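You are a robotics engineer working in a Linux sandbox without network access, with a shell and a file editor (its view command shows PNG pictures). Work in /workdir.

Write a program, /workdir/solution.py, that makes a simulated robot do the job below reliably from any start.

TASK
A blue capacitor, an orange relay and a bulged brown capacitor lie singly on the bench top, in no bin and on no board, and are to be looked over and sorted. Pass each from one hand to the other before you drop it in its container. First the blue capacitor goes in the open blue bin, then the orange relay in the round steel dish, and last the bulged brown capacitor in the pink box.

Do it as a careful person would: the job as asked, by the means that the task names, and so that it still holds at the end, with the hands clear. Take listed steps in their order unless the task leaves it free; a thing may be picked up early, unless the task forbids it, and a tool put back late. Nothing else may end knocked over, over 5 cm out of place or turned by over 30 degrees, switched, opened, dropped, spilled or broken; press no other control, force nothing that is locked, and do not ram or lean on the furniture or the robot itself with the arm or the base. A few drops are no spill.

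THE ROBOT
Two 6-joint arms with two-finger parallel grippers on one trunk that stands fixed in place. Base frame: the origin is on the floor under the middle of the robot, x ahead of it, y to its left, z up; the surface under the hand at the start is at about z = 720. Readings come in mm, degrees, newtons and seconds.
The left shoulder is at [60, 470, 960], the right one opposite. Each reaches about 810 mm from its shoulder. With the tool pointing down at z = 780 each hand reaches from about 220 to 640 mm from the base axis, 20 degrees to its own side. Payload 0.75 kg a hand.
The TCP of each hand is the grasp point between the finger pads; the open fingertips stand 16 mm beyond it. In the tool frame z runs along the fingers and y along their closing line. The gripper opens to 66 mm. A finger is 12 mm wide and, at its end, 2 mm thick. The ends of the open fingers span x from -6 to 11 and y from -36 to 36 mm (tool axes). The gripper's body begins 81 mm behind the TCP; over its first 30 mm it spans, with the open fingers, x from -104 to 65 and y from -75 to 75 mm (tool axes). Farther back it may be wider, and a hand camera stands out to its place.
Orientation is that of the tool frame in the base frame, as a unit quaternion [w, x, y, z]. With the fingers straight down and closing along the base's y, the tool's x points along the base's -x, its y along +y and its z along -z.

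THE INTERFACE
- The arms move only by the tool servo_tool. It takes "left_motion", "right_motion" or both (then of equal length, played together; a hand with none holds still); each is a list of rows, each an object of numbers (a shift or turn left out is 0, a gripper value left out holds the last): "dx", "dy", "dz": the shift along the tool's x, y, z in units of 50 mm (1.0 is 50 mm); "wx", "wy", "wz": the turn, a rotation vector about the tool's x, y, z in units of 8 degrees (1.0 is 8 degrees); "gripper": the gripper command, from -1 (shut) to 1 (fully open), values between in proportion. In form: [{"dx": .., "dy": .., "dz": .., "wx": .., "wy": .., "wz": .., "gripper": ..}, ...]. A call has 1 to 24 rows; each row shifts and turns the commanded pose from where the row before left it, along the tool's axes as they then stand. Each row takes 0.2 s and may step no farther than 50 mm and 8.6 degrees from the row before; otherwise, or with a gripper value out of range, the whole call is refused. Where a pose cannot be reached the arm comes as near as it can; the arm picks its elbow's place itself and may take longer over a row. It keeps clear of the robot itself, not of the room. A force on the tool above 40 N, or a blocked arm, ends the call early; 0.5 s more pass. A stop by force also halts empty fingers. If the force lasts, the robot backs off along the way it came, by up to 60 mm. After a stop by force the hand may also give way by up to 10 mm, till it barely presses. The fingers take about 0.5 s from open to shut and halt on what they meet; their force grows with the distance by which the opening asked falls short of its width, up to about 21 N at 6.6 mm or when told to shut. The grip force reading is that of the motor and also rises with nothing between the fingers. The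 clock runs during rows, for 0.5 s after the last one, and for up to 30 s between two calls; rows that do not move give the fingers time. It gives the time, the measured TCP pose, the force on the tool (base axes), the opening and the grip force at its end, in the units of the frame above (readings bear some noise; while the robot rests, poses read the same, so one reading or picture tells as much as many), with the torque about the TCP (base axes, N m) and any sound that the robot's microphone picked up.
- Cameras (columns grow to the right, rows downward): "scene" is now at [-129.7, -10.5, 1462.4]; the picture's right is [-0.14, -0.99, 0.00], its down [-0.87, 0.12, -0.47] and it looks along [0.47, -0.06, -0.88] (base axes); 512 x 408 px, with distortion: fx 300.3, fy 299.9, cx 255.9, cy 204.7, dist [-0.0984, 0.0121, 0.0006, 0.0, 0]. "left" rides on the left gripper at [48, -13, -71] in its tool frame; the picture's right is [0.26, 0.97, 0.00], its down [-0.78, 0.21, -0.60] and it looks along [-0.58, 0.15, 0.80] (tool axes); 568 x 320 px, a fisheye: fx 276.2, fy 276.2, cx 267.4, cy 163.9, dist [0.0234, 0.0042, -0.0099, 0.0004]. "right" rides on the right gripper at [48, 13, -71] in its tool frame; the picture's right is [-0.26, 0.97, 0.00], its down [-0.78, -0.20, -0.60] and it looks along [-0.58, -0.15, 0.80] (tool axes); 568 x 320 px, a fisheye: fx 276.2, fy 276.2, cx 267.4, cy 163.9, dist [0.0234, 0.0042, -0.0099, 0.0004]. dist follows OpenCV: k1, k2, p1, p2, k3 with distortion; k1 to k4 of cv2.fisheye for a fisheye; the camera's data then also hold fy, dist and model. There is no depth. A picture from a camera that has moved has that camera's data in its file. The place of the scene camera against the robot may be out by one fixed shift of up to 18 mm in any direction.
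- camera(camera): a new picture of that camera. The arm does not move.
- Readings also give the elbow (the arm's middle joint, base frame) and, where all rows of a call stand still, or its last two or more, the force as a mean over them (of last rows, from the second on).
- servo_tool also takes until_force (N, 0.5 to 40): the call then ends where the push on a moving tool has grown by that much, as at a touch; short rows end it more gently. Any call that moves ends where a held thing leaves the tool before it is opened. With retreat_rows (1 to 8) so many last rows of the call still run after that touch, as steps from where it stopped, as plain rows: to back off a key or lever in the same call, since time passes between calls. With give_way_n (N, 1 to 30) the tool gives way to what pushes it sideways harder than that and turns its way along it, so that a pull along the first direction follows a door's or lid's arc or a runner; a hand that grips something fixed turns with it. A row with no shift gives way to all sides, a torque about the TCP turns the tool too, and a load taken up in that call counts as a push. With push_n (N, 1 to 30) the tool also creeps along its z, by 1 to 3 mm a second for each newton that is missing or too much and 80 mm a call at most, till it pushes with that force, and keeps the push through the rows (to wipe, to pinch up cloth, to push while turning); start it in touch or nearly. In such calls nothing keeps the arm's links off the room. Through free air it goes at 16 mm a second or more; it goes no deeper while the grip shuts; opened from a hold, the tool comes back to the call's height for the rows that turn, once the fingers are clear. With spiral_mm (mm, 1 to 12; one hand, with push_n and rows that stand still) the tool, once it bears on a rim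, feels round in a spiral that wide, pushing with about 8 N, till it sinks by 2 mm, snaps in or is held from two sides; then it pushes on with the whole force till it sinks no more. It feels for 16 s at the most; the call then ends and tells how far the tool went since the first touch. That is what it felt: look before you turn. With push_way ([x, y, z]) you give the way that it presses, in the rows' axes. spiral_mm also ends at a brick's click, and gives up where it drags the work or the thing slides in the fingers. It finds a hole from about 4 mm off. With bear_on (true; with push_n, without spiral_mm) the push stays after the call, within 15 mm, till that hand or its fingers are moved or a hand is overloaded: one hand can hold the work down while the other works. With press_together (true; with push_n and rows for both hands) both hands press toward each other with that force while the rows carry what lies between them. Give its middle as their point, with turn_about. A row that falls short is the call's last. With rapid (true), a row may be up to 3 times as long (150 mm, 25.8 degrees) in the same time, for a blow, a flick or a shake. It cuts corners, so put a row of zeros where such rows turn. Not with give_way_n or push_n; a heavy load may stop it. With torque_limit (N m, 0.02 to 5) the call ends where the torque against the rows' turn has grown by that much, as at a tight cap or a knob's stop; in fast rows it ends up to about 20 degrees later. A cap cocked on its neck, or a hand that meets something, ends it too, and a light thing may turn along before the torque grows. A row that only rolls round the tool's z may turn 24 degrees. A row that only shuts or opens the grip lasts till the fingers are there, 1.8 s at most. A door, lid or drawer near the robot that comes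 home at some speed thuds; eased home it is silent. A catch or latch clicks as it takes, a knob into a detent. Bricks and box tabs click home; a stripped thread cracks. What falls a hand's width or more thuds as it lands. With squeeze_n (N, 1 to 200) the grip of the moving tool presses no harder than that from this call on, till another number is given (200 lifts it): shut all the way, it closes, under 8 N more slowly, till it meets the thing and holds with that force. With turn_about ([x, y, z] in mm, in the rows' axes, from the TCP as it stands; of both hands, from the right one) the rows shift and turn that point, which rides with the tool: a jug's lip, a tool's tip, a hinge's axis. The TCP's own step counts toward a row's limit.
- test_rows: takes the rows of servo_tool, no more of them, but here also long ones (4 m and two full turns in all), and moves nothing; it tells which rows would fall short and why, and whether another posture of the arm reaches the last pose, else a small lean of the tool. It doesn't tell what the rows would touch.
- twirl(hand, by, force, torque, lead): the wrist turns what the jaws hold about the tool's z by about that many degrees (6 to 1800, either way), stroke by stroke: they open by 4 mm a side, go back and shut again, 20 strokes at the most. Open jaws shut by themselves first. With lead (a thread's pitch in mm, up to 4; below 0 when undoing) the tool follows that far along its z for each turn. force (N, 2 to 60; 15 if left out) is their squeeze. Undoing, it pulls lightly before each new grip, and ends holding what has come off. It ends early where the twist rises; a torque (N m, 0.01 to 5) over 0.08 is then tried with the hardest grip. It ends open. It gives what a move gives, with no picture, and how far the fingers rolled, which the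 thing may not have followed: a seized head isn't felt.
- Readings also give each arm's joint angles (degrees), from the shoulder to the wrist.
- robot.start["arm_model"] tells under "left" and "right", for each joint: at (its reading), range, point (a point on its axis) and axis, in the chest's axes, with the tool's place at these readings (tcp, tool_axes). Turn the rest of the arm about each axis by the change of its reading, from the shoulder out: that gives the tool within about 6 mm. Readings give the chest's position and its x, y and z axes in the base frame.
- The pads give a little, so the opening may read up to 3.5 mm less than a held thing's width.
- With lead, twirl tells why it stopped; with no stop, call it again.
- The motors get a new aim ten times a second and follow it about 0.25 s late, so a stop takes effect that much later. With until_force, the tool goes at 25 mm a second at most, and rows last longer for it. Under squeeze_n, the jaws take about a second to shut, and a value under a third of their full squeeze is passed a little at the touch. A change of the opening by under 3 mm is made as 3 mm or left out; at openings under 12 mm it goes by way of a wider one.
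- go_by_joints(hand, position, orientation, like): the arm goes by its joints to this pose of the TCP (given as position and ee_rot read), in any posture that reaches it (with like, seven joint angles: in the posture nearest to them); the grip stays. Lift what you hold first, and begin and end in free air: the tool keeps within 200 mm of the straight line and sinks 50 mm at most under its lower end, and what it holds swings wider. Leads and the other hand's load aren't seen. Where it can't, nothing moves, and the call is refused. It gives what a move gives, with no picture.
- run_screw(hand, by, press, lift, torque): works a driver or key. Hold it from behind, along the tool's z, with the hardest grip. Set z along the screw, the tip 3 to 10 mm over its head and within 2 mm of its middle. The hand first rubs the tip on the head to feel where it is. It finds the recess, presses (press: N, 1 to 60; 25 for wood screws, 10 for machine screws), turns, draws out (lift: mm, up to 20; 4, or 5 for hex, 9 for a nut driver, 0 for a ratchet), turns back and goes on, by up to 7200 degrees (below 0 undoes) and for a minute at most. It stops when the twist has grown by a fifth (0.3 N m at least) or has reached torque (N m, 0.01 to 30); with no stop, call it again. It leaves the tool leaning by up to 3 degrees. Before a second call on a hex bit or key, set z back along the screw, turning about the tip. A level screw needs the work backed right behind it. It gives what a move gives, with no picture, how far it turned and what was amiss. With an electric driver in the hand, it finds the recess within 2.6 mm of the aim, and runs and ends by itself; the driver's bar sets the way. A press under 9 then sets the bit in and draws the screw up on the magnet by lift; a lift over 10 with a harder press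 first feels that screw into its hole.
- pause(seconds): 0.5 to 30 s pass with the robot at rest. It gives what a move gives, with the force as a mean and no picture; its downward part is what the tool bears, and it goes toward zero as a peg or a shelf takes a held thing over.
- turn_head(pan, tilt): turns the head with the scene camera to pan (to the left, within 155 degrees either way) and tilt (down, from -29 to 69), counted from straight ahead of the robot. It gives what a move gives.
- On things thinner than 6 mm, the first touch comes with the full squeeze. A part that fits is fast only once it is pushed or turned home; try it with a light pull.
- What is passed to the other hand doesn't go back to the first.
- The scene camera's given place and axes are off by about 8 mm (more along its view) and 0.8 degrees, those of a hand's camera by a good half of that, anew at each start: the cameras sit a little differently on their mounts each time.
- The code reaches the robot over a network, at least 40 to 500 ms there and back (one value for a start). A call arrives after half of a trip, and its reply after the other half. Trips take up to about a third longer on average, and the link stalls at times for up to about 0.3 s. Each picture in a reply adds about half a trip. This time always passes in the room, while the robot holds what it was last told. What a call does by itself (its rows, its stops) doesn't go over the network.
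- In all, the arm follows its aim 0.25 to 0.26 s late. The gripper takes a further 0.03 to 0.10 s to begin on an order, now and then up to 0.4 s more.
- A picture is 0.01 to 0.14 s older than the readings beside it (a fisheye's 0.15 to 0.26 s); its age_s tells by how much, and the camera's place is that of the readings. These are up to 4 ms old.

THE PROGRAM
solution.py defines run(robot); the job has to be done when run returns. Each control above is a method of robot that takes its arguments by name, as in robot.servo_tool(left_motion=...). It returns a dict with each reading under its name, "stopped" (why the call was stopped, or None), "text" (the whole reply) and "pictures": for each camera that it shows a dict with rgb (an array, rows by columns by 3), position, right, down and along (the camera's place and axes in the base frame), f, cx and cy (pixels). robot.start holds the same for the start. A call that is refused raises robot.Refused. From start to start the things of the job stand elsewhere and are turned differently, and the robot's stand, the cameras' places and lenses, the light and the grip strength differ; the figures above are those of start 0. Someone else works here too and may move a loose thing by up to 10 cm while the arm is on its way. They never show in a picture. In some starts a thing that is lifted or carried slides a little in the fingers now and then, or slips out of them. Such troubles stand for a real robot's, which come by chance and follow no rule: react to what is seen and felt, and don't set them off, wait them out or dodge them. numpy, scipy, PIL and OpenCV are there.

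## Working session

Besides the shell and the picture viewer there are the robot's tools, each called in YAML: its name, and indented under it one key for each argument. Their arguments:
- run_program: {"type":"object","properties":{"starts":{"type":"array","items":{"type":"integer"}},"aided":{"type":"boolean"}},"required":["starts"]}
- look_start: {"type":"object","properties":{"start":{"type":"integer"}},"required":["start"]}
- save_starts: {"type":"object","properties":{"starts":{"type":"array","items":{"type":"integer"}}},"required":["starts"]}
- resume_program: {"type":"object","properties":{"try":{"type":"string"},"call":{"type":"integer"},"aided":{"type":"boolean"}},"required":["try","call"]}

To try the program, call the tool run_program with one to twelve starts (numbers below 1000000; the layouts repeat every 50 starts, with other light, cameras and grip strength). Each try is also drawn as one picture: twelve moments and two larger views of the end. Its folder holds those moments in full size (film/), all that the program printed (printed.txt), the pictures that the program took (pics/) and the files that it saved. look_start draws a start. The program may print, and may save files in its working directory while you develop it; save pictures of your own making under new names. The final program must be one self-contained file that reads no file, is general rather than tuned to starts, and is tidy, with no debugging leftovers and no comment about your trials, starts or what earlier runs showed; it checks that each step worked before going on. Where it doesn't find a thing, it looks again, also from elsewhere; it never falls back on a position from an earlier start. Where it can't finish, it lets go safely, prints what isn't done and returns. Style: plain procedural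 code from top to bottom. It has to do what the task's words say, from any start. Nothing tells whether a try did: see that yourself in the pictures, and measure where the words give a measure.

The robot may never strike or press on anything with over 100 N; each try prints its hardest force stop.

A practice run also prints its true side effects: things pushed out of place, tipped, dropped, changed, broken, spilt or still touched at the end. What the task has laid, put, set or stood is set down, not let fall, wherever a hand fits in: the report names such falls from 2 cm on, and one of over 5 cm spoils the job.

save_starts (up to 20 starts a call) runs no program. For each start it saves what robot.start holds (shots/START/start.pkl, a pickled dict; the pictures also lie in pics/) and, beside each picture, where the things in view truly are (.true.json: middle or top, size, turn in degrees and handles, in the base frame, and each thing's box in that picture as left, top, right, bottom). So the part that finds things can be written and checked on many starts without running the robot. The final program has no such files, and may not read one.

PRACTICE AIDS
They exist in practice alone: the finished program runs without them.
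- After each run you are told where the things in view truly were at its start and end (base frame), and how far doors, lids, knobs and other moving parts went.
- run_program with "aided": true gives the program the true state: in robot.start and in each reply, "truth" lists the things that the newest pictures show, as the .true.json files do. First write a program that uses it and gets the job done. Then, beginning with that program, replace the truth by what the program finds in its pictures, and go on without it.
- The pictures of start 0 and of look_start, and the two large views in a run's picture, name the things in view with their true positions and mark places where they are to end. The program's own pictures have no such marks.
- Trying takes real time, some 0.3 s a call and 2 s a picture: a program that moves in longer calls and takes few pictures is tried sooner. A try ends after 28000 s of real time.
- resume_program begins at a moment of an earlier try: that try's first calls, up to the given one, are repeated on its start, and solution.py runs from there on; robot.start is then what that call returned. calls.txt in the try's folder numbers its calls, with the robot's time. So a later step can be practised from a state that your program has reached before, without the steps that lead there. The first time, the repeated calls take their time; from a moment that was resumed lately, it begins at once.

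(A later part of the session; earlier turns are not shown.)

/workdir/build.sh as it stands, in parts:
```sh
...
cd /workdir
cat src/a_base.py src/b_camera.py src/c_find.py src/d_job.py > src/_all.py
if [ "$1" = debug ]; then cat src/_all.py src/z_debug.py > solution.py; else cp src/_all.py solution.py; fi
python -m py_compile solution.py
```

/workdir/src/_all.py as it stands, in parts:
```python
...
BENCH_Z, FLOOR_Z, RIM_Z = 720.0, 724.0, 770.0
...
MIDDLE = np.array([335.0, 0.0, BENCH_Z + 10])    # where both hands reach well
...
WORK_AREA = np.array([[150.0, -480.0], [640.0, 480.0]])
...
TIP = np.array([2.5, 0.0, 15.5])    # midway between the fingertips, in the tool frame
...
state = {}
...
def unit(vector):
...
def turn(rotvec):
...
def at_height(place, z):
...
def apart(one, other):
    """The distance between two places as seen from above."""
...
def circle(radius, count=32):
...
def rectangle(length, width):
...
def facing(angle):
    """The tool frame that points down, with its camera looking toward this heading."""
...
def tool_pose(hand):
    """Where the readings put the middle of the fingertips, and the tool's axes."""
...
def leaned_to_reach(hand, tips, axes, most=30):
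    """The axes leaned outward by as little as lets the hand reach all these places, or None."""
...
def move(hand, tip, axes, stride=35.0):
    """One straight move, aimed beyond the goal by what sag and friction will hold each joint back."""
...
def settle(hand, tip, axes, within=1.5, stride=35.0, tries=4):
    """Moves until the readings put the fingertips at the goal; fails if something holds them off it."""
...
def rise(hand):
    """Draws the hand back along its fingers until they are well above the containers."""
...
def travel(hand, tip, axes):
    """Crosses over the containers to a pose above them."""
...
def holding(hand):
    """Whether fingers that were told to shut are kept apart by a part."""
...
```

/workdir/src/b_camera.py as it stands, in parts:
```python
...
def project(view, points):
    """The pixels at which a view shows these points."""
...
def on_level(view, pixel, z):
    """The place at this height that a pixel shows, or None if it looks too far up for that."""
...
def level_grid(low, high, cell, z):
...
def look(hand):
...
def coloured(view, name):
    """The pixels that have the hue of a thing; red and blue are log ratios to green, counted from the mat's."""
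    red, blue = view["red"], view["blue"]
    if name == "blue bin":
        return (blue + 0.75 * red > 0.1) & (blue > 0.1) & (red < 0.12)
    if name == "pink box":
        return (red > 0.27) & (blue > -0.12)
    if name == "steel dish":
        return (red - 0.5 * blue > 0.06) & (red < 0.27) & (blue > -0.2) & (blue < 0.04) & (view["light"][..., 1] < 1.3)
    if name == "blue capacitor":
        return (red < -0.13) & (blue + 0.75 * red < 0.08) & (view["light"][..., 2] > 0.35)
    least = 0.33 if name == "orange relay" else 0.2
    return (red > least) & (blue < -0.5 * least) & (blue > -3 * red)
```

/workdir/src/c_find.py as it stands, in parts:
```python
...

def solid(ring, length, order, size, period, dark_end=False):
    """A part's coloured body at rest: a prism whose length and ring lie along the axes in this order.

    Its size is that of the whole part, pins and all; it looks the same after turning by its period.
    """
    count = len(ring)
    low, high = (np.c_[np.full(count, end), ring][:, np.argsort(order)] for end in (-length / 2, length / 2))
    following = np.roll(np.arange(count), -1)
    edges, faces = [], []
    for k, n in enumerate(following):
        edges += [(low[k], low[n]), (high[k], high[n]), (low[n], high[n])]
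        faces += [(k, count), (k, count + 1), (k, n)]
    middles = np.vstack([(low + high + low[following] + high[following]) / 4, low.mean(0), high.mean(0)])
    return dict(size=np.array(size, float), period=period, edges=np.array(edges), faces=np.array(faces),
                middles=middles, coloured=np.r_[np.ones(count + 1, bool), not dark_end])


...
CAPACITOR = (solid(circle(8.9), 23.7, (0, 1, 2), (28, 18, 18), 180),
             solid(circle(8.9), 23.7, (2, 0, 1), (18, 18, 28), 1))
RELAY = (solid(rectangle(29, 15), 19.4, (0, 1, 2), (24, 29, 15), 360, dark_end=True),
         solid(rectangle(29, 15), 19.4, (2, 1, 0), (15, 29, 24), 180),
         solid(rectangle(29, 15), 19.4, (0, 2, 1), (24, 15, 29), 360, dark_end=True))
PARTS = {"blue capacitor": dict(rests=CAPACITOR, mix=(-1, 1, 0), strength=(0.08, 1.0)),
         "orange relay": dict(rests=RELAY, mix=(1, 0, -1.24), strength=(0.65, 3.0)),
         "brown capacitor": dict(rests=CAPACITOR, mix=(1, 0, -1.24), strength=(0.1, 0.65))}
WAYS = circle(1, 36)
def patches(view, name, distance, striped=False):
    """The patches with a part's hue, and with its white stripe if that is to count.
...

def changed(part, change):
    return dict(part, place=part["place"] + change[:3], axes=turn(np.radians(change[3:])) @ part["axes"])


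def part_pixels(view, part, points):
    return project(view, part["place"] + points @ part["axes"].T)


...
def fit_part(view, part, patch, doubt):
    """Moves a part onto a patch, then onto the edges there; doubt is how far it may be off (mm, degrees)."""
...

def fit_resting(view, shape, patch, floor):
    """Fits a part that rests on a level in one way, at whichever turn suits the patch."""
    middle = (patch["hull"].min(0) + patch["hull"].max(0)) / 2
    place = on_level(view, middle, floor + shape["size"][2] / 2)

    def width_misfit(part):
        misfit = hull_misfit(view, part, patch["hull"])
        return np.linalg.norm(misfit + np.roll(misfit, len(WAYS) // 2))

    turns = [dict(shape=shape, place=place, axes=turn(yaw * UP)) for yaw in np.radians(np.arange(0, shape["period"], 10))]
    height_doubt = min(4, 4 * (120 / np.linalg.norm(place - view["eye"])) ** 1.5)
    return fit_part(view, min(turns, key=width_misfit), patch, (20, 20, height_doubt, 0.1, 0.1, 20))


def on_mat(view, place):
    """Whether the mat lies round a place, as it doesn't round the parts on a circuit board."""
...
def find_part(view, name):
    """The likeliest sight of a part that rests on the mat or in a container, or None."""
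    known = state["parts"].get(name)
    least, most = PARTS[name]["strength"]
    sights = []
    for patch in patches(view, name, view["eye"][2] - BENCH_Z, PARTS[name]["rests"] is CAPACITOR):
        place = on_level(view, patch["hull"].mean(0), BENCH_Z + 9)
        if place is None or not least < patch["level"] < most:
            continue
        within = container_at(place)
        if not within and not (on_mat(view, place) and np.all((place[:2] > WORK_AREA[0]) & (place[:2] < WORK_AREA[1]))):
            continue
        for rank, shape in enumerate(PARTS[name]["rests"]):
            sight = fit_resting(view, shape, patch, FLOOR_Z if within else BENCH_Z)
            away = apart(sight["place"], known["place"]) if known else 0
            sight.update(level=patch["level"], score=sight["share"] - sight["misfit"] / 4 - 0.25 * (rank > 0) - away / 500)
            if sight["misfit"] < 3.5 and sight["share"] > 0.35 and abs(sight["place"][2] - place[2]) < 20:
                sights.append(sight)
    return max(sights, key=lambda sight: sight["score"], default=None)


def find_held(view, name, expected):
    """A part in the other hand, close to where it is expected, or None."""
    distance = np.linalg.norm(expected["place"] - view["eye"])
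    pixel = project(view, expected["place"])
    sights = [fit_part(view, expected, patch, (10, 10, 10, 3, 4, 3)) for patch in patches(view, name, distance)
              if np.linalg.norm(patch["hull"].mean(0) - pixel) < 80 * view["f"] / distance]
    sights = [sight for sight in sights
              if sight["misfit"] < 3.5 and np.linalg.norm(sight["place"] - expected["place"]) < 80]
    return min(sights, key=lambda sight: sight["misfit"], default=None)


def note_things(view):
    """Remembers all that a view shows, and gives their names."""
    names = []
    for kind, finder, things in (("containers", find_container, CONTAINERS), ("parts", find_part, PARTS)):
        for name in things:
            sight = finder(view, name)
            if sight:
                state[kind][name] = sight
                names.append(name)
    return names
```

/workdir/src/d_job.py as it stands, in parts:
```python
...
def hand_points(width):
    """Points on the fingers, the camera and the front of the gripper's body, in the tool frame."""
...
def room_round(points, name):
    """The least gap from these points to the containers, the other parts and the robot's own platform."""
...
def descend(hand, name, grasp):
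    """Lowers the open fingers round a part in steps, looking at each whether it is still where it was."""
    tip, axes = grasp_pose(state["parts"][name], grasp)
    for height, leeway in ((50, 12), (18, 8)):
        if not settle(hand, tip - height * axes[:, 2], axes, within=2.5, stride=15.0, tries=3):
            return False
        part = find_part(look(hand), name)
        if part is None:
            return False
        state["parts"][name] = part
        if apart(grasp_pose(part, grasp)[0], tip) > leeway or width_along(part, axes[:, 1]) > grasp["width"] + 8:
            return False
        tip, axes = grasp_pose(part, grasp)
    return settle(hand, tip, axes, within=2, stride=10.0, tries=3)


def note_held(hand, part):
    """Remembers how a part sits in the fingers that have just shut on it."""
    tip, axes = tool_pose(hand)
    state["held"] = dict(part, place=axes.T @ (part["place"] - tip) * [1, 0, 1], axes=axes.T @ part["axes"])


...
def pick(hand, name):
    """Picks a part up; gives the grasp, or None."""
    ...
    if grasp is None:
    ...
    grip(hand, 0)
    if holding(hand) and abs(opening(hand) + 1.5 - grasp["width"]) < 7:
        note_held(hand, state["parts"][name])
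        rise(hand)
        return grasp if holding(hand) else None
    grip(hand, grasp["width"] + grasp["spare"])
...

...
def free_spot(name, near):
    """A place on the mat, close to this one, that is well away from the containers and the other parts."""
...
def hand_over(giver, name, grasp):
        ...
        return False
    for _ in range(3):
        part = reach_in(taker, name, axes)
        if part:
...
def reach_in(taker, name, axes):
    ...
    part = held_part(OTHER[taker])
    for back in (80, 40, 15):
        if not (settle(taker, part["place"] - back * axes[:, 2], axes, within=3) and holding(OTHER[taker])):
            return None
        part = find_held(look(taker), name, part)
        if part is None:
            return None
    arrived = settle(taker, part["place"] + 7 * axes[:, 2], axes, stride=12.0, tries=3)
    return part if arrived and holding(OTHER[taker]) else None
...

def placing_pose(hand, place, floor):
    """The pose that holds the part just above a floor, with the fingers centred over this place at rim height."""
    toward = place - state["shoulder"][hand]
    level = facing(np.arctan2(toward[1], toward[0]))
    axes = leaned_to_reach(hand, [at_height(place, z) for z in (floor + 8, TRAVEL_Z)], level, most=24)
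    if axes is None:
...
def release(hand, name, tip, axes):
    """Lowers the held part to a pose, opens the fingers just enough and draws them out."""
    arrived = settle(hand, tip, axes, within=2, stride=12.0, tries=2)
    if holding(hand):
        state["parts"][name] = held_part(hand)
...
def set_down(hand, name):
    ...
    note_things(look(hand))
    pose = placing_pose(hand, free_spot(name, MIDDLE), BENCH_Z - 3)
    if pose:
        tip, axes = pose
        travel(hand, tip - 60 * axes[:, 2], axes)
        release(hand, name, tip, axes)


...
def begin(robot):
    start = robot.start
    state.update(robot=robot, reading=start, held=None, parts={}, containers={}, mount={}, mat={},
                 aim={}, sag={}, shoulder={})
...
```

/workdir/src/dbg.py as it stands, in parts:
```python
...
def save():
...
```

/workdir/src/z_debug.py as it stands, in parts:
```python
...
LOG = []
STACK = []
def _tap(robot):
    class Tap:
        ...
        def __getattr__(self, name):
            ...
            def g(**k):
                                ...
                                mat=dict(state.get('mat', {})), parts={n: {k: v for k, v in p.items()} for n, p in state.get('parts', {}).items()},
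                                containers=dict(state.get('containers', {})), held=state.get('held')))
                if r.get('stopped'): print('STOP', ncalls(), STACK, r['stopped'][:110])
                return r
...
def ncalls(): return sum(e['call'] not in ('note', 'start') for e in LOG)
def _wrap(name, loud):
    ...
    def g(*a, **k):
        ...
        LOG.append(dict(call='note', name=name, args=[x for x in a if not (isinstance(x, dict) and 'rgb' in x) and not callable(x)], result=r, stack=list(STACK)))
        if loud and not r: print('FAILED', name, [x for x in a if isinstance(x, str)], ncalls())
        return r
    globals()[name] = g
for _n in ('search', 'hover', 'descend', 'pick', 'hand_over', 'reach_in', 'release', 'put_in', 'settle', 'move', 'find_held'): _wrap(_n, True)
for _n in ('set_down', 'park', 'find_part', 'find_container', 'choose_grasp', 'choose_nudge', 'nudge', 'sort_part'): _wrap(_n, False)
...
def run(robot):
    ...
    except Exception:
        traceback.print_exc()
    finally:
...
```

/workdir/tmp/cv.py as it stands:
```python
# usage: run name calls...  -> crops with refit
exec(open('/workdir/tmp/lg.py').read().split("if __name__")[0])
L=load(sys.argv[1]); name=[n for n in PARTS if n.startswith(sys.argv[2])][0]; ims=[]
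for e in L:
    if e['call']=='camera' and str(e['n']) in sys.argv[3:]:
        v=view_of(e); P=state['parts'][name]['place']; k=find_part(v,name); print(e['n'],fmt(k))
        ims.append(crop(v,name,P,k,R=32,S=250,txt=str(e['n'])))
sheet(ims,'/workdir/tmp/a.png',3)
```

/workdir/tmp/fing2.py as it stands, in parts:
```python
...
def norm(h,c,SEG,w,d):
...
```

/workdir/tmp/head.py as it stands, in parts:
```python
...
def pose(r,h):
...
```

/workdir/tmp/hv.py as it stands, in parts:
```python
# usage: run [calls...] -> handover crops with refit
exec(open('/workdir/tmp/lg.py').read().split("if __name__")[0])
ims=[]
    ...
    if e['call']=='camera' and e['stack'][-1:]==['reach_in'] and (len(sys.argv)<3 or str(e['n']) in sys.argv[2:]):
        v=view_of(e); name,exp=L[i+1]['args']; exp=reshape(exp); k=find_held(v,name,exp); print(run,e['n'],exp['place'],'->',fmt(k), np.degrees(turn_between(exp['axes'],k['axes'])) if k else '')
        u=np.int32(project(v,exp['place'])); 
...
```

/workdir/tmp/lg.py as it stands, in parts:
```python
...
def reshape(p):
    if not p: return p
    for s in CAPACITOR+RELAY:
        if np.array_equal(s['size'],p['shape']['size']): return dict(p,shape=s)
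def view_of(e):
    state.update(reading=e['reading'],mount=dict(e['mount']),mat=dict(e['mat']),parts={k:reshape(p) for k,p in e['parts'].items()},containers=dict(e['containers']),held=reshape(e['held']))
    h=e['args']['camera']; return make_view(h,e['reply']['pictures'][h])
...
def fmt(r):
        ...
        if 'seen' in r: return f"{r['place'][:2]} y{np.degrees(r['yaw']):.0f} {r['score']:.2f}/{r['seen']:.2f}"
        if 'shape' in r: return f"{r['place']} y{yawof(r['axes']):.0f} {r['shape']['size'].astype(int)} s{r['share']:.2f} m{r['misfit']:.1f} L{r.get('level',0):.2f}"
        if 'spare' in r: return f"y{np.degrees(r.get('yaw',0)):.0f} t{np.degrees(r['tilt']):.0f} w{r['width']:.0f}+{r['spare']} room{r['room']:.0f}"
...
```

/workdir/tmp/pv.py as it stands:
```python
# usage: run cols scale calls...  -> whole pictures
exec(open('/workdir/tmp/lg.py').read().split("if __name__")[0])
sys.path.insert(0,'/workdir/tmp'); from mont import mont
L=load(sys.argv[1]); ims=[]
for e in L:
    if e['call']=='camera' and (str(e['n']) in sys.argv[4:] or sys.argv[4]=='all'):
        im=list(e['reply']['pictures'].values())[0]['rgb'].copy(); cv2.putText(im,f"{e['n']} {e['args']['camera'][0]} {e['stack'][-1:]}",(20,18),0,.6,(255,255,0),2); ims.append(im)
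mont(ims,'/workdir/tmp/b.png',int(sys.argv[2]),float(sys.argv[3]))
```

```bash
cd /workdir; python - <<'E'
def sub(path, pairs):
    s=open(path).read()
    for a,b in pairs:
        assert s.count(a)==1,(path,a,s.count(a))
        s=s.replace(a,b)
    open(path,'w').write(s)
sub('src/b_camera.py',[('''    least = 0.33 if name == "orange relay" else 0.2
    return (red > least) & (blue < -0.5 * least) & (blue > -3 * red)''','''    least, yellowest = (0.33, 2.6) if name == "orange relay" else (0.2, 1.7)
    return (red > least) & (blue < -0.5 * least) & (blue > -yellowest * red)''')])
sub('src/c_find.py',[
('def solid(ring, length, order, size, period, dark_end=False):','def solid(ring, length, order, size, period, bare_end=False):'),
('not dark_end])','not bare_end])'),
('''RELAY = (solid(rectangle(29, 15), 19.4, (0, 1, 2), (24, 29, 15), 360, dark_end=True),''','''BULGED = (solid(circle(8.4), 22.0, (0, 1, 2), (28, 18, 18), 360, bare_end=True),)
RELAY = (solid(rectangle(29, 15), 19.4, (0, 1, 2), (24, 29, 15), 360, bare_end=True),'''),
('(24, 15, 29), 360, dark_end=True))','(24, 15, 29), 360, bare_end=True))'),
('''PARTS = {"blue capacitor": dict(rests=CAPACITOR, mix=(-1, 1, 0), strength=(0.08, 1.0)),
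         "orange relay": dict(rests=RELAY, mix=(1, 0, -1.24), strength=(0.65, 3.0)),
         "brown capacitor": dict(rests=CAPACITOR, mix=(1, 0, -1.24), strength=(0.1, 0.65))}''',
'''PARTS = {"blue capacitor": dict(rests=CAPACITOR, mix=(-1, 1, 0), strength=(0.08, 1.0), striped=True),
         "orange relay": dict(rests=RELAY, mix=(1, 0, -1.24), strength=(0.6, 3.0), striped=False),
         "brown capacitor": dict(rests=BULGED, mix=(1, 0, -1.24), strength=(0.1, 0.6), striped=True)}'''),
('''def fit_resting(view, shape, patch, floor):
    """Fits a part that rests on a level in one way, at whichever turn suits the patch."""
    middle = (patch["hull"].min(0) + patch["hull"].max(0)) / 2
    place = on_level(view, middle, floor + shape["size"][2] / 2)
''','''def fit_resting(view, shape, patch, near, floor):
    """Fits a part that rests on a level in one way, near a place, at whichever turn suits the patch."""
    sight_line = near - view["eye"]
    place = view["eye"] + sight_line * (floor + shape["size"][2] / 2 - view["eye"][2]) / sight_line[2]
'''),
('''    known = state["parts"].get(name)
    least, most = PARTS[name]["strength"]
    sights = []
    for patch in patches(view, name, view["eye"][2] - BENCH_Z, PARTS[name]["rests"] is CAPACITOR):
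        place = on_level(view, patch["hull"].mean(0), BENCH_Z + 9)
''','''    least, most = PARTS[name]["strength"]
    sights = []
    for patch in patches(view, name, view["eye"][2] - BENCH_Z, PARTS[name]["striped"]):
        place = on_level(view, middle_of(patch), BENCH_Z + 9)
'''),
('''        if not within and not (on_mat(view, place) and np.all((place[:2] > WORK_AREA[0]) & (place[:2] < WORK_AREA[1]))):
            continue
''','''        in_area = np.all((place[:2] > WORK_AREA[0]) & (place[:2] < WORK_AREA[1]))
        if not (name in state["lifted"] if within else in_area and on_mat(view, place)):
            continue
'''),
('''            sight = fit_resting(view, shape, patch, FLOOR_Z if within else BENCH_Z)
            away = apart(sight["place"], known["place"]) if known else 0
            sight.update(level=patch["level"], score=sight["share"] - sight["misfit"] / 4 - 0.25 * (rank > 0) - away / 500)
''','''            sight = fit_resting(view, shape, patch, place, FLOOR_Z if within else BENCH_Z)
            unlikely = 0.25 * (rank > 0) + apart(place, MIDDLE) / 600
            sight.update(level=patch["level"], score=sight["share"] - sight["misfit"] / 4 - unlikely)
'''),
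('''def changed(part, change):''','''def middle_of(patch):
    return (patch["hull"].min(0) + patch["hull"].max(0)) / 2


def changed(part, change):'''),
])
s=open('src/c_find.py').read()
a=s.index('def find_held'); b=s.index('def note_things')
s=s[:a]+'''def find_held(view, name, expected, doubt):
    """A part in the other hand, which may lie off its expected place by twice the doubt, or None."""
    distance = np.linalg.norm(expected["place"] - view["eye"])
    pixel = project(view, expected["place"])
    sights = [fit_part(view, expected, patch, (doubt, doubt, doubt, 5, 5, 5)) for patch in patches(view, name, distance)
              if np.linalg.norm(middle_of(patch) - pixel) < 2 * doubt * view["f"] / distance]
    sights = [sight for sight in sights
              if sight["misfit"] < 3.5 and np.linalg.norm(sight["place"] - expected["place"]) < 2 * doubt]
    return min(sights, key=lambda sight: sight["misfit"] + np.linalg.norm(sight["place"] - expected["place"]) / doubt,
               default=None)


'''+s[b:]
open('src/c_find.py','w').write(s)
sub('src/d_job.py',[
('''    return settle(hand, tip, axes, within=2, stride=10.0, tries=3)


def note_held(hand, part):
    """Remembers how a part sits in the fingers that have just shut on it."""
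    tip, axes = tool_pose(hand)
    state["held"] = dict(part, place=axes.T @ (part["place"] - tip) * [1, 0, 1], axes=axes.T @ part["axes"])
''','''    return lower(hand, tip, axes)


def lower(hand, tip, axes):
    """Goes down to a pose, but no longer presses on once the fingers seem to have touched down just short of it."""
    goal = tip
    for _ in range(3):
        if not move(hand, goal, axes, stride=10.0):
            return False
        reached = tool_pose(hand)[0]
        goal = at_height(tip, max(tip[2], reached[2] - 1.5))
        if np.linalg.norm(reached - goal) < 2.2 and (reached[2] < tip[2] + 3 or _):
            break
    return apart(reached, tip) < 5 and reached[2] < tip[2] + 12


def note_held(hand, part):
    """Remembers how a part sits in the fingers that have just squared it and now hide two of its faces."""
    tip, axes = tool_pose(hand)
    own_axes = axes.T @ part["axes"]
    gripped = np.abs(own_axes[1]).argmax()
    squaring = turn(np.cross(own_axes[:, gripped] * np.sign(own_axes[1, gripped]), [0, 1, 0]))
    shape = part["shape"]
    shape = dict(shape, coloured=shape["coloured"] & (np.abs(unit(shape["middles"])[:, gripped]) < 0.999))
    state["held"] = dict(shape=shape, place=axes.T @ (part["place"] - tip) * [1, 0, 1], axes=squaring @ own_axes)
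'''),
('''        note_held(hand, state["parts"][name])
        rise(hand)''','''        note_held(hand, state["parts"][name])
        state["lifted"].add(name)
        rise(hand)'''),
('''    for back in (80, 40, 15):''','''    for back, doubt in ((90, 40), (45, 12), (18, 8)):'''),
('''find_held(look(taker), name, part)''','''find_held(look(taker), name, part, doubt)'''),
('''part["place"] + 7 * axes[:, 2]''','''part["place"] + 8 * axes[:, 2]'''),
('''def placing_pose(hand, place, floor):''','''def placing_pose(hand, place, floor, swivel=0.0):'''),
('''    level = facing(np.arctan2(toward[1], toward[0]))
    axes = leaned_to_reach(hand, [at_height(place, z) for z in (floor + 8''','''    level = facing(np.arctan2(toward[1], toward[0]) + swivel)
    axes = leaned_to_reach(hand, [at_height(place, z) for z in (floor + 8'''),
('''    arrived = settle(hand, tip, axes, within=2, stride=12.0, tries=2)
    if holding(hand):''','''    arrived = lower(hand, tip, axes)
    if holding(hand):'''),
('''    pose = placing_pose(hand, free_spot(name, MIDDLE), BENCH_Z - 3)
    if pose:
        tip, axes = pose
        travel(hand, tip - 60 * axes[:, 2], axes)
        release(hand, name, tip, axes)
''','''    spots = (MIDDLE + level_grid((-40.0, -120.0), (61.0, 121.0), 20, 0.0)).reshape(-1, 3)
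    poses = [placing_pose(hand, spot, BENCH_Z - 3, swivel)
             for spot in spots if container_at(spot) is None for swivel in np.radians([0, 45, 90, -45])]

    def merit(pose):
        room = room_round(pose[0] + (hand_points(45) - TIP) @ pose[1].T, name)
        return min(room, 25) - 0.05 * apart(pose[0], MIDDLE)

    if any(poses):
        tip, axes = max(filter(None, poses), key=merit)
        travel(hand, tip - 70 * axes[:, 2], axes)
        release(hand, name, tip, axes)
'''),
('held=None, parts={},','held=None, lifted=set(), parts={},'),
])
sub('src/z_debug.py',[("held=state.get('held')))","held=state.get('held'), lifted=set(state.get('lifted', ()))))"),
("'release', 'put_in', 'settle', 'move', 'find_held')","'release', 'put_in', 'settle', 'move', 'find_held', 'lower')"),
("""        if loud and not r: print('FAILED', name, [x for x in a if isinstance(x, str)], ncalls())""","""        if loud and not r and (not FAILS or FAILS[-1] != ncalls()):
            FAILS.append(ncalls())
            if len(FAILS) < 9: print('F', name, [x[:6] for x in a if isinstance(x, str)], STACK[-1:], ncalls())"""),
("STACK = []","STACK = []\nFAILS = []"),
("r['stopped'][:110])","r['stopped'][:70])"),
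("traceback.print_exc()","print(traceback.format_exc()[-500:])")])
sub('tmp/lg.py',[("""    for s in CAPACITOR+RELAY:
        if np.array_equal(s['size'],p['shape']['size']): return dict(p,shape=s)""","    return p"),("held=reshape(e['held']))","held=reshape(e['held']),lifted=e.get('lifted',set()))"),
("s{r['share']:.2f} m{r['misfit']:.1f}","s{r.get('share',0):.2f} m{r.get('misfit',0):.1f}")])
sub('tmp/hv.py',[("name,exp=L[i+1]['args']; exp=reshape(exp); k=find_held(v,name,exp)","name,exp,dbt=(L[i+1]['args']+[20])[:3]; k=find_held(v,name,exp,dbt)")])
E
sed -i 's/for _ in range(3):\n        if not move(hand, goal/XX/' src/d_job.py; python - <<'E'
s=open('/workdir/src/d_job.py').read()
s=s.replace('''    for _ in range(3):
        if not move(hand, goal, axes, stride=10.0):''','''    for attempt in range(3):
        if not move(hand, goal, axes, stride=10.0):''').replace("(reached[2] < tip[2] + 3 or _)","(attempt or reached[2] < tip[2] + 3)")
open('/workdir/src/d_job.py','w').write(s)
E
./build.sh debug; python tmp/cv.py 11.3 br 6 10 111 162 167 170 | head; cat tmp/f1.py | head -30
```

```text
import pickle,json,time,sys,numpy as np
exec(open('/workdir/src/_all.py').read())
np.set_printoptions(precision=1,suppress=True,linewidth=190)
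TN={'blue bin':'blue parts bin','pink box':'pink antistatic box','brown capacitor':'bulged brown capacitor'}
for s in range(int(sys.argv[1]),int(sys.argv[2])):
    st=pickle.load(open(f'/workdir/shots/{s}/start.pkl','rb'))
    T={t['name']:t for t in json.load(open(f'/workdir/shots/{s}/pics/000_scene.true.json'))['things']}
    state.update(reading=st,held=None,parts={},containers={},mount={},mat={})
    for h in HANDS:
        state['parts']={};state['containers']={}
        measure_mount(h,st['pictures'][h]); t0=time.time()
        try: v=make_view(h,st['pictures'][h])
        except Exception as e: print(s,h,'nomat'); continue
        names=note_things(v); o=[]
        for n in names:
            k={**state['parts'],**state['containers']}[n]; t=T.get(TN.get(n,n))
            if t is None: continue
            d=k['place'][:2]-t['centre'][:2]
            o.append(f"{n[:2]+n.split()[1][0]} {d.round().astype(int)} "+(f"{k['score']:.2f}/{k['seen']:.2f}" if 'seen' in k else f"L{k['level']:.2f} s{k['share']:.2f} m{k['misfit']:.1f}"))
        print(s,h[0],'%.2f'%state['mount'][h]['share'],'%.1fs'%(time.time()-t0),' | '.join(o))Traceback (most recent call last):
  File "/workdir/tmp/cv.py", line 6, in <module>
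    v=view_of(e); P=state['parts'][name]['place']; k=find_part(v,name); print(e['n'],fmt(k))
                    ~~~~~~~~~~~~~~^^^^^^
KeyError: 'brown capacitor'
```

```bash
cd /workdir; sed -i "s/P=state\['parts'\]\[name\]\['place'\]; k=find_part(v,name)/k=find_part(v,name); P=(k or state['parts'].get(name) or dict(place=MIDDLE))['place']/" tmp/cv.py; sed -i "s/held=None,parts={}/held=None,lifted=set(),parts={}/" tmp/f*.py; python tmp/cv.py 11.3 br 6 10 111 162 167 170 
```

```text
6 [304.5 -10.6 729. ] y-180 [28 18 18] s0.89 m1.3 L0.25
10 [304.  -13.2 729. ] y179 [28 18 18] s0.72 m1.8 L0.28
111 [304.7 -10.8 729. ] y-178 [28 18 18] s0.94 m1.4 L0.24
162 [303.4  -6.6 727.9] y-0 [28 18 18] s0.95 m0.4 L0.31
167 [303.6  -5.9 728.2] y-0 [28 18 18] s0.92 m0.3 L0.31
170 [304.   -5.3 726.7] y-0 [28 18 18] s0.81 m0.6 L0.36
```

run_program:
  starts: [3,13,0]

```text
start 3: the program ran to its end; ended at 250 s after 163 calls; force stops 0; side effects: none; picture: runs/013_start3/film.png
truly, at the start (base frame, mm): blue capacitor middle [326.0, -110.0, 729.0], turned -90.0 degrees; blue parts bin middle [341.0, 186.0, 745.0], turned -110.0 degrees; orange relay middle [370.0, -56.0, 727.0], turned -60.0 degrees; steel dish middle [471.0, -65.0, 745.0], turned -6.0 degrees; bulged brown capacitor middle [306.0, 0.0, 729.0], turned -90.0 degrees; pink antistatic box middle [424.0, -191.0, 745.0], turned 178.0 degrees; parts scale tare button middle [554.0, 185.0, 739.0], slid to -0.0 (shut 0.0, open 2.0); board brush middle [560.0, 80.0, 736.0], turned 0.0 degrees; flux remover spray button middle [670.0, 85.0, 862.0], slid to -0.0 (shut 0.0, open 3.0); job card middle [590.0, -80.0, 720.0], turned -93.0 degrees; sponge middle [580.0, -260.0, 736.0]; flux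 remover can middle [670.0, 85.0, 785.0], turned -90.0 degrees; parts scale middle [640.0, 240.0, 729.0], turned -90.0 degrees
truly, at the end (base frame, mm): blue capacitor middle [301.0, 229.0, 733.0], turned 135.0 degrees; blue parts bin middle [341.0, 186.0, 745.0], turned -110.0 degrees; orange relay middle [469.0, -63.0, 731.0], turned -44.0 degrees; steel dish middle [471.0, -65.0, 745.0], turned -6.0 degrees; bulged brown capacitor middle [424.0, -195.0, 733.0], turned 38.0 degrees; pink antistatic box middle [424.0, -191.0, 745.0], turned 178.0 degrees; blue wiping cloth middle [482.0, -642.0, 801.0], its own corners [[360.0, -516.0, 801.0], [355.0, -755.0, 802.0], [597.0, -762.0, 801.0], [601.0, -523.0, 801.0]], 100% lying open; sponge middle [580.0, -260.0, 736.0]; red control board middle [575.0, 560.0, 727.0], turned -90.0 degrees; parts scale middle [640.0, 240.0, 729.0], turned -90.0 degrees; top cabinet drawer middle [474.0, -640.0, 670.0], slid to 0.0 (shut 0.0, open 420.0); board brush middle [560.0, 80.0, 736.0], turned 0.0 degrees
truly, parts that move: parts scale tare button slides from 0 (shut) to 2 (open) mm: -0 at the start, -0 to -0 on the way, -0 at the end; flux remover spray button slides from 0 (shut) to 3 (open) mm: -0 at the start, -0 to -0 on the way, -0 at the end; green start button slides from 0 (shut) to 3 (open) mm: -0 at the start, -0 to -0 on the way, -0 at the end; top cabinet drawer slides from 0 (shut) to 420 (open) mm: 0 at the start, 0 to 0 on the way, 0 at the end; print button slides from 0 (shut) to 3 (open) mm: -0 at the start, -0 to -0 on the way, -0 at the end; label printer switch turns from 0 (shut) to 60 (open) degrees: 0 at the start, 0 to 0 on the way, 0 at the end
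The blue capacitor is in the blue bin.
The orange relay is in the steel dish.
The brown capacitor is in the pink box.
calls 163 t 249.6

start 13: the program ran to its end; ended at 325 s after 204 calls; force stops 0; side effects: none; picture: runs/013_start13/film.png
truly, at the start (base frame, mm): blue capacitor middle [276.0, -160.0, 729.0], turned -90.0 degrees; blue parts bin middle [331.0, 114.0, 745.0], turned 174.0 degrees; orange relay middle [320.0, -106.0, 727.0], turned -60.0 degrees; steel dish middle [444.0, -81.0, 745.0], turned -97.0 degrees; bulged brown capacitor middle [256.0, -50.0, 729.0], turned -90.0 degrees; pink antistatic box middle [356.0, -249.0, 745.0], turned -170.0 degrees; sponge middle [530.0, -310.0, 736.0]; job card middle [540.0, -130.0, 720.0], turned -93.0 degrees; flux remover spray button middle [620.0, 35.0, 862.0], slid to -0.0 (shut 0.0, open 3.0); board brush middle [510.0, 30.0, 736.0], turned 0.0 degrees; parts scale tare button middle [504.0, 135.0, 739.0], slid to -0.0 (shut 0.0, open 2.0); blue ink pad middle [640.0, -185.0, 726.0], turned -90.0 degrees; flux remover can middle [620.0, 35.0, 785.0], turned -90.0 degrees; print button middle [700.0, -93.0, 784.0], slid to -0.0 (shut 0.0, open 3.0); tub lid middle [700.0, -310.0, 776.0], turned -90.0 degrees
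truly, at the end (base frame, mm): blue capacitor middle [322.0, 114.0, 733.0], turned 124.0 degrees; blue parts bin middle [331.0, 114.0, 745.0], turned 174.0 degrees; orange relay middle [445.0, -79.0, 731.0], turned -145.0 degrees; steel dish middle [444.0, -81.0, 745.0], turned -97.0 degrees; bulged brown capacitor middle [357.0, -254.0, 733.0], turned 33.0 degrees; pink antistatic box middle [356.0, -249.0, 745.0], turned -170.0 degrees; sponge middle [530.0, -310.0, 736.0]; red control board middle [525.0, 510.0, 727.0], turned -90.0 degrees; blue wiping cloth middle [432.0, -692.0, 801.0], its own corners [[309.0, -566.0, 801.0], [305.0, -805.0, 802.0], [546.0, -812.0, 801.0], [551.0, -573.0, 801.0]], 100% lying open; parts scale middle [590.0, 190.0, 729.0], turned -90.0 degrees; job card middle [540.0, -130.0, 720.0], turned -93.0 degrees; board tester switch middle [647.0, 490.0, 757.0], turned to 0.0 degrees (shut 0.0, open 60.0); blue capacitor middle [537.0, 665.0, 742.0], turned -90.0 degrees; tub lid middle [700.0, -310.0, 776.0], turned -90.0 degrees; red bottle cap middle [720.0, -520.0, 943.0], turned -90.0 degrees; blue ink pad middle [640.0, -185.0, 726.0], turned -90.0 degrees
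truly, parts that move: flux remover spray button slides from 0 (shut) to 3 (open) mm: -0 at the start, -0 to -0 on the way, -0 at the end; parts scale tare button slides from 0 (shut) to 2 (open) mm: -0 at the start, -0 to -0 on the way, -0 at the end; print button slides from 0 (shut) to 3 (open) mm: -0 at the start, -0 to -0 on the way, -0 at the end; green start button slides from 0 (shut) to 3 (open) mm: -0 at the start, -0 to -0 on the way, -0 at the end; board tester switch turns from 0 (shut) to 60 (open) degrees: 0 at the start, 0 to 0 on the way, 0 at the end; label printer switch turns from 0 (shut) to 60 (open) degrees: 0 at the start, 0 to 0 on the way, 0 at the end; label printer lid turns from 0 (shut) to 100 (open) degrees: -0 at the start, -0 to -0 on the way, -0 at the end; top cabinet drawer slides from 0 (shut) to 420 (open) mm: 0 at the start, 0 to 0 on the way, 0 at the end
The blue capacitor is in the blue bin.
F descend ['left', 'orange'] ['pick'] 81
F find_held ['orange'] ['reach_in'] 108
The orange relay is in the steel dish.
F hover ['left', 'brown '] ['nudge'] 190
The brown capacitor is in the pink box.
calls 204 t 325.3

start 0: the program ran to its end; ended at 298 s after 195 calls; force stops 0; side effects: none; picture: runs/013_start0/film.png
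truly, at the start (base frame, mm): blue capacitor middle [326.0, -110.0, 729.0], turned -90.0 degrees; blue parts bin middle [319.0, 159.0, 745.0], turned 80.0 degrees; orange relay middle [370.0, -56.0, 727.0], turned -60.0 degrees; steel dish middle [487.0, -39.0, 745.0], turned 67.0 degrees; bulged brown capacitor middle [306.0, 0.0, 729.0], turned -90.0 degrees; pink antistatic box middle [386.0, -284.0, 745.0], turned -72.0 degrees; sponge middle [580.0, -260.0, 736.0]; board brush middle [560.0, 80.0, 736.0], turned 0.0 degrees; parts scale tare button middle [554.0, 185.0, 739.0], slid to -0.0 (shut 0.0, open 2.0); flux remover spray button middle [670.0, 85.0, 862.0], slid to -0.0 (shut 0.0, open 3.0); red bottle cap middle [770.0, -470.0, 943.0], turned -90.0 degrees; blue wiping cloth middle [482.0, -642.0, 801.0], its own corners [[359.0, -516.0, 801.0], [355.0, -755.0, 802.0], [596.0, -762.0, 801.0], [601.0, -523.0, 801.0]], 100% lying open; job card middle [590.0, -80.0, 720.0], turned -93.0 degrees; flux remover can middle [670.0, 85.0, 785.0], turned -90.0 degrees; tub lid middle [750.0, -260.0, 776.0], turned -90.0 degrees; cleaner bottle middle [770.0, -470.0, 874.0], turned -90.0 degrees
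truly, at the end (base frame, mm): blue capacitor middle [324.0, 163.0, 733.0], turned 118.0 degrees; blue parts bin middle [319.0, 159.0, 745.0], turned 80.0 degrees; orange relay middle [495.0, -32.0, 731.0], turned -42.0 degrees; steel dish middle [488.0, -43.0, 745.0], turned 65.0 degrees; bulged brown capacitor middle [386.0, -285.0, 733.0], turned -64.0 degrees; pink antistatic box middle [386.0, -284.0, 745.0], turned -72.0 degrees; blue wiping cloth middle [482.0, -642.0, 801.0], its own corners [[359.0, -516.0, 801.0], [355.0, -755.0, 802.0], [596.0, -762.0, 801.0], [601.0, -523.0, 801.0]], 100% lying open; sponge middle [580.0, -260.0, 736.0]; red control board middle [575.0, 560.0, 727.0], turned -90.0 degrees; parts scale middle [640.0, 240.0, 729.0], turned -90.0 degrees; top cabinet drawer middle [474.0, -640.0, 670.0], slid to 0.0 (shut 0.0, open 420.0); board brush middle [560.0, 80.0, 736.0], turned 0.0 degrees
truly, parts that move: parts scale tare button slides from 0 (shut) to 2 (open) mm: -0 at the start, -0 to -0 on the way, -0 at the end; flux remover spray button slides from 0 (shut) to 3 (open) mm: -0 at the start, -0 to -0 on the way, -0 at the end; top cabinet drawer slides from 0 (shut) to 420 (open) mm: 0 at the start, 0 to 0 on the way, 0 at the end; green start button slides from 0 (shut) to 3 (open) mm: -0 at the start, -0 to -0 on the way, -0 at the end; print button slides from 0 (shut) to 3 (open) mm: -0 at the start, -0 to -0 on the way, -0 at the end; label printer switch turns from 0 (shut) to 60 (open) degrees: 0 at the start, 0 to 0 on the way, 0 at the end; label printer lid turns from 0 (shut) to 100 (open) degrees: -0 at the start, -0 to -0 on the way, -0 at the end
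The blue capacitor is in the blue bin.
The orange relay is in the steel dish.
The brown capacitor is in the pink box.
calls 195 t 297.5
```

```bash
cd /workdir; python tmp/lg.py 13.13 72 84 "orange relay" | cut -c1-130; echo ...; python tmp/lg.py 13.13 100 116 "orange relay" | grep -E "look|find|grip" | cut -c1-130; echo ...; python tmp/lg.py 13.13 170 204 "brown capacitor" "pink box" | cut -c1-130
```

```text
72 l 13 [252.6 -18.6 932.7] o65.9 [-8 21 -4] ['sort_part', 'search'] 
73 look left ['search']
      find_part ['orange relay'] [304.3 -99.2 727.5] y-145 [24 29 15] s0.94 m2.0 L1.29
      search ['blue capacitor'] True
      sort_part ['blue capacitor', 'blue bin'] True
      choose_grasp ['left', 'orange relay'] y-55 t-12 w24+18 room31
74 l 9 [290.8 -82.3 825.8] o65.9 [-8 23  2] ['pick', 'hover'] 
75 l 2 [294.5 -88.6 796.2] o65.9 [-10  22   3] ['pick', 'hover'] 
76 look left ['hover']
      find_part ['orange relay'] [313.7 -95.  733.4] y-149 [24 29 15] s0.77 m2.1 L1.28
      choose_grasp ['left', 'orange relay'] y-59 t-12 w24+18 room24
      hover ['left', 'orange relay'] y-59 t-12 w24+18 room24
77 l grip [295. -90. 796.] o41.9 [-11  23   2] ['sort_part', 'pick'] 
78 l 3 [309.6 -87.8 778. ] o41.9 [-10  24   3] ['descend', 'settle'] 
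79 look left ['descend']
      find_part ['orange relay'] [316.4 -95.1 732.8] y-148 [24 29 15] s0.81 m1.9 L1.30
80 l 4 [313.9 -92.9 746.5] o41.9 [-12  26   3] ['descend', 'settle'] 
81 look left ['descend']
      descend ['left', 'orange relay'] False
82 l 6 [305.2 -72.5 816.5] o41.9 [  9 -22  -6] ['sort_part', 'pick'] 
83 l grip [305.3 -71.2 816.3] o65.9 [ 12 -27  -4] ['sort_part', 'pick'] 
      choose_grasp ['left', 'orange relay'] y-58 t-12 w24+18 room22
84 l 2 [310.2 -85.2 810.4] o65.9 [-10  22   3] ['pick', 'hover'] 
...
101 l grip [331.3  -6.2 720.8] o28.2 [-10  22   6] ['sort_part', 'pick'] 
108 look right ['reach_in']
      find_held ['orange relay'] None
111 look right ['reach_in']
      find_held ['orange relay'] [300.4 -30.1 853.9] y-0 [24 29 15] s0.53 m2.5 L0.00
113 look right ['reach_in']
      find_held ['orange relay'] [298.9 -17.8 853.7] y7 [24 29 15] s1.00 m0.4 L0.00
115 look right ['reach_in']
      find_held ['orange relay'] [300.6 -16.5 854. ] y6 [24 29 15] s0.96 m0.4 L0.00
...
170 look right ['put_in']
      find_container ['pink box'] [ 362. -254.] y6 0.48/0.60
171 r 3 [ 361.6 -255.6  787.4] o27.5 [2 2 7] ['sort_part', 'put_in'] 
172 r 2 [ 362.4 -255.1  786.5] o27.5 [2 2 5] ['put_in', 'settle'] 
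173 look right ['put_in']
      find_container ['pink box'] [ 354. -252.] y15 0.34/0.38
174 r 4 [ 363.  -254.   824.3] o27.5 [ 2  1 -3] ['sort_part', 'put_in'] 
175 r 3 [ 351.5 -250.7  787.7] o27.5 [3 1 6] ['sort_part', 'put_in'] 
176 r 2 [ 355.8 -251.8  787.5] o27.5 [-11  -7   2] ['put_in', 'settle'] 
177 look right ['put_in']
      find_container ['pink box'] [ 356. -254.] y6 0.37/0.45
178 r 2 [ 355.2 -255.2  785.8] o27.5 [10  8 -1] ['put_in', 'settle'] 
179 r 2 [ 357.1 -252.5  788.5] o27.5 [-2  0 -4] ['put_in', 'settle'] 
180 r 2 [ 353.8 -256.4  786.7] o27.5 [ 5  4 -1] ['put_in', 'settle'] 
181 r 2 [ 359.1 -251.   789.6] o27.5 [-10  -7   3] ['put_in', 'settle'] 
182 r 7 [ 354.  -254.9  736. ] o27.5 [2 2 6] ['release', 'lower'] 
183 r 2 [ 357.1 -253.1  735.5] o27.5 [-8 -6  6] ['release', 'lower'] 
      lower ['right'] True
184 r grip [ 359.1 -251.8  735.6] o37.4 [-10  -6   4] ['put_in', 'release'] 
185 r 7 [ 358.5 -251.9  824.9] o37.4 [  0  -1 -10] ['put_in', 'release'] 
186 r grip [ 358.8 -251.7  826.3] o65.9 [-2 -2 -8] ['put_in', 'release'] 
      release ['right', 'brown capacitor'] True
      put_in ['right', 'brown capacitor', 'pink box'] True
187 r 2 [ 353.9 -255.1  846. ] o65.9 [ 0  0 -9] ['sort_part', 'search'] 
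188 look right ['search']
      find_container ['pink box'] [ 356. -254.] y15 0.69/0.73
      find_part ['brown capacitor'] [445.7 -88.1 733. ] y-124 [28 18 18] s0.50 m3.3 L0.45
      search ['brown capacitor'] True
      choose_grasp ['right', 'brown capacitor'] None
189 r 6 [ 301.1 -371.   935.8] o65.9 [ 9  5 -2] ['nudge', 'park'] 
190 r 1 [ 300.7 -370.5  935.8] o65.9 [ 4  1 -4] ['nudge', 'park'] 
      choose_nudge ['left', 'brown capacitor'] None
      hover ['left', 'brown capacitor'] None
      nudge ['left', 'brown capacitor'] None
191 r 11 [444.9 -85.9 846.5] o65.9 [-16 -17  -1] ['sort_part', 'search'] 
192 look right ['search']
193 r 5 [445.3 -87.7 930.2] o65.9 [-1 -2 -8] ['sort_part', 'search'] 
194 look right ['search']
195 r 7 [ 250.5 -110.8  938.4] o65.9 [ 9 15  1] ['sort_part', 'search'] 
196 look right ['search']
      find_container ['pink box'] [ 374. -256.] y12 0.54/0.56
197 r 13 [ 330.9 -201.2  935.1] o65.9 [11 11 -1] ['sort_part', 'search'] 
198 look right ['search']
      find_container ['pink box'] [ 366. -258.] y12 0.35/0.37
199 r 13 [248.7  21.  932.3] o65.9 [ -7 -20  -4] ['sort_part', 'search'] 
200 look right ['search']
201 r 7 [ 400.8 -100.7  920.3] o65.9 [-2 -2 -7] ['sort_part', 'search'] 
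202 look right ['search']
      find_container ['pink box'] [ 366. -260.] y12 0.84/0.87
      find_part ['brown capacitor'] [ 369.2 -266.7  733. ] y-52 [28 18 18] s0.74 m1.4 L0.40
      search ['brown capacitor'] True
      sort_part ['brown capacitor', 'pink box'] True
203 r 10 [ 299.6 -369.7  945.7] o65.9 [11  5  0] ['park'] 
204 r 1 [ 299.8 -369.5  941.7] o65.9 [-3 -1  3] ['park'] 
```

```bash
cd /workdir; python tmp/lg.py 13.0 85 135 "orange relay" "steel dish" | cut -c1-130
```

```text
85 r 20 [473.6 -53.9 832.5] o28.8 [24 23 -2] ['sort_part', 'put_in'] 
86 r 2 [480.  -52.4 845.5] o28.8 [15 14 -4] ['put_in', 'settle'] 
87 r 2 [476.4 -54.2 843.5] o28.8 [8 7 3] ['put_in', 'settle'] 
88 look right ['put_in']
      find_container ['steel dish'] [490. -36.] y0 0.62/0.66
89 r 3 [488.5 -37.4 791. ] o28.8 [-21 -22   2] ['sort_part', 'put_in'] 
90 r 2 [487.3 -38.4 786.1] o28.8 [ 0 -1  4] ['put_in', 'settle'] 
91 look right ['put_in']
      find_container ['steel dish'] [488. -34.] y0 0.39/0.53
92 r 2 [484.2 -38.4 785.5] o28.8 [-12 -12   3] ['put_in', 'settle'] 
93 r 7 [492.1 -30.2 736.3] o28.8 [-22 -22   5] ['release', 'lower'] 
      lower ['right'] True
94 r grip [492.7 -29.  733.9] o38.8 [0 0 2] ['put_in', 'release'] 
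95 r 7 [479.7 -40.8 816.1] o38.8 [22 23 -4] ['put_in', 'release'] 
96 r grip [478.9 -41.2 816. ] o65.6 [23 22 -4] ['put_in', 'release'] 
      release ['right', 'orange relay'] True
      put_in ['right', 'orange relay', 'steel dish'] True
97 r 3 [490.5 -30.  847.1] o65.6 [15 16 -4] ['sort_part', 'search'] 
98 look right ['search']
      find_container ['steel dish'] [492. -40.] y0 0.41/0.48
99 r 4 [491.8 -30.5 936.2] o65.6 [ 6  7 -6] ['sort_part', 'search'] 
100 look right ['search']
101 r 9 [ 249.1 -111.5  939.9] o65.6 [ 9 14 -1] ['sort_part', 'search'] 
102 look right ['search']
103 r 13 [ 329.4 -201.1  935. ] o65.6 [11 13  1] ['sort_part', 'search'] 
104 look right ['search']
      find_container ['steel dish'] [488. -32.] y0 0.33/0.43
105 r 13 [250.3  18.4 933.8] o65.6 [ -8 -25  -7] ['sort_part', 'search'] 
106 look right ['search']
      find_part ['orange relay'] [514.7 -22.2 731.5] y169 [24 29 15] s0.50 m2.4 L0.65
      search ['orange relay'] True
      sort_part ['orange relay', 'steel dish'] True
107 r 13 [ 300.7 -369.6  939. ] o65.6 [12  6  0] ['search', 'park'] 
108 r 1 [ 301.4 -369.1  938.7] o65.6 [7 3 3] ['search', 'park'] 
109 l 9 [249.1 110.  937.3] o66.0 [-7 13 -4] ['sort_part', 'search'] 
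110 look left ['search']
111 l 13 [329.6 201.9 934.5] o66.0 [ 10 -12   1] ['sort_part', 'search'] 
112 look left ['search']
      find_container ['steel dish'] [484. -44.] y0 0.78/0.92
113 l 13 [248.1 -19.1 932.9] o66.0 [-7 20 -3] ['sort_part', 'search'] 
114 look left ['search']
115 l 7 [400.4 100.4 919.3] o66.0 [-2  1 -7] ['sort_part', 'search'] 
116 look left ['search']
117 l 9 [250.2 330.  945.1] o66.0 [ 9 -9  0] ['sort_part', 'search'] 
118 look left ['search']
119 l 13 [280.   40.9 927.7] o66.0 [-8 18 -4] ['sort_part', 'search'] 
120 look left ['search']
      search ['pink box'] True
      choose_grasp ['left', 'brown capacitor'] y-1 t0 w18+18 room16
121 l 13 [308.3  -3.3 824.7] o66.0 [-10  20   0] ['pick', 'hover'] 
122 l 2 [308.    2.  797.1] o66.0 [ 2 -6  5] ['pick', 'hover'] 
123 look left ['hover']
      choose_grasp ['left', 'brown capacitor'] y268 t0 w28+18 room20
      choose_grasp ['left', 'brown capacitor'] y268 t0 w28+18 room20
124 l 4 [308.1   3.  820.6] o66.0 [-2  3 -9] ['pick', 'hover'] 
125 l 13 [307.6  -1.9 802.4] o66.0 [-2  3  3] ['pick', 'hover'] 
126 look left ['hover']
      choose_grasp ['left', 'brown capacitor'] y268 t0 w28+18 room22
      hover ['left', 'brown capacitor'] y268 t0 w28+18 room22
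127 l grip [307.   -2.  801.7] o46.0 [1 0 3] ['sort_part', 'pick'] 
128 l 3 [305.9   0.  776.7] o46.0 [ 2 -4  5] ['descend', 'settle'] 
129 look left ['descend']
130 l 4 [305.4  -0.8 743.3] o46.0 [ 3 -4  6] ['descend', 'settle'] 
131 look left ['descend']
132 l 3 [303.6  -0.7 724. ] o46.0 [-2  4  4] ['descend', 'lower'] 
      lower ['left'] True
      descend ['left', 'brown capacitor'] True
133 l grip [303.3  -0.3 723.2] o27.4 [1 2 5] ['sort_part', 'pick'] 
134 l 8 [304.1  -1.2 822.7] o27.4 [-1  2 -9] ['sort_part', 'pick'] 
      pick ['left', 'brown capacitor'] y268 t0 w28+18 room22
135 r 21 [ 335.4 -167.2  941.5] o65.6 [ 4 -1  6] ['sort_part', 'hand_over'] 
```

```bash
cd /workdir; python tmp/pv.py 13.0 3 0.88 10 98 100 102 104 106; python tmp/cv.py 13.13 or 76 79 81 ; cp tmp/a.png tmp/c.png; python tmp/hv.py 13.13 108 111 113; python - <<'E'
from PIL import Image
import numpy as np
a=[np.array(Image.open(f'/workdir/tmp/{n}.png').convert('RGB')) for n in 'ca']
Image.fromarray(np.vstack(a)).save('/workdir/tmp/a.png')
E
```

```text
76 [313.7 -95.  733.4] y-149 [24 29 15] s0.77 m2.1 L1.28
79 [316.4 -95.1 732.8] y-148 [24 29 15] s0.81 m1.9 L1.30
81 None
13.13 108 [333.6 -18.1 869. ] -> None 
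   hue 0.10123716 0.08638256 [0.1 0.  0.1] {'left': array([-0.1,  0.1], dtype=float32), 'right': array([-0.1,  0.1], dtype=float32)}
13.13 111 [333.1 -17.7 867.9] -> [300.4 -30.1 853.9] y-0 [24 29 15] s0.53 m2.5 L0.00 [ 0.1 -0.4 -2.5]
13.13 113 [300.4 -30.1 853.9] -> [298.9 -17.8 853.7] y7 [24 29 15] s1.00 m0.4 L0.00 [-4.1 -7.1  0.9]
```

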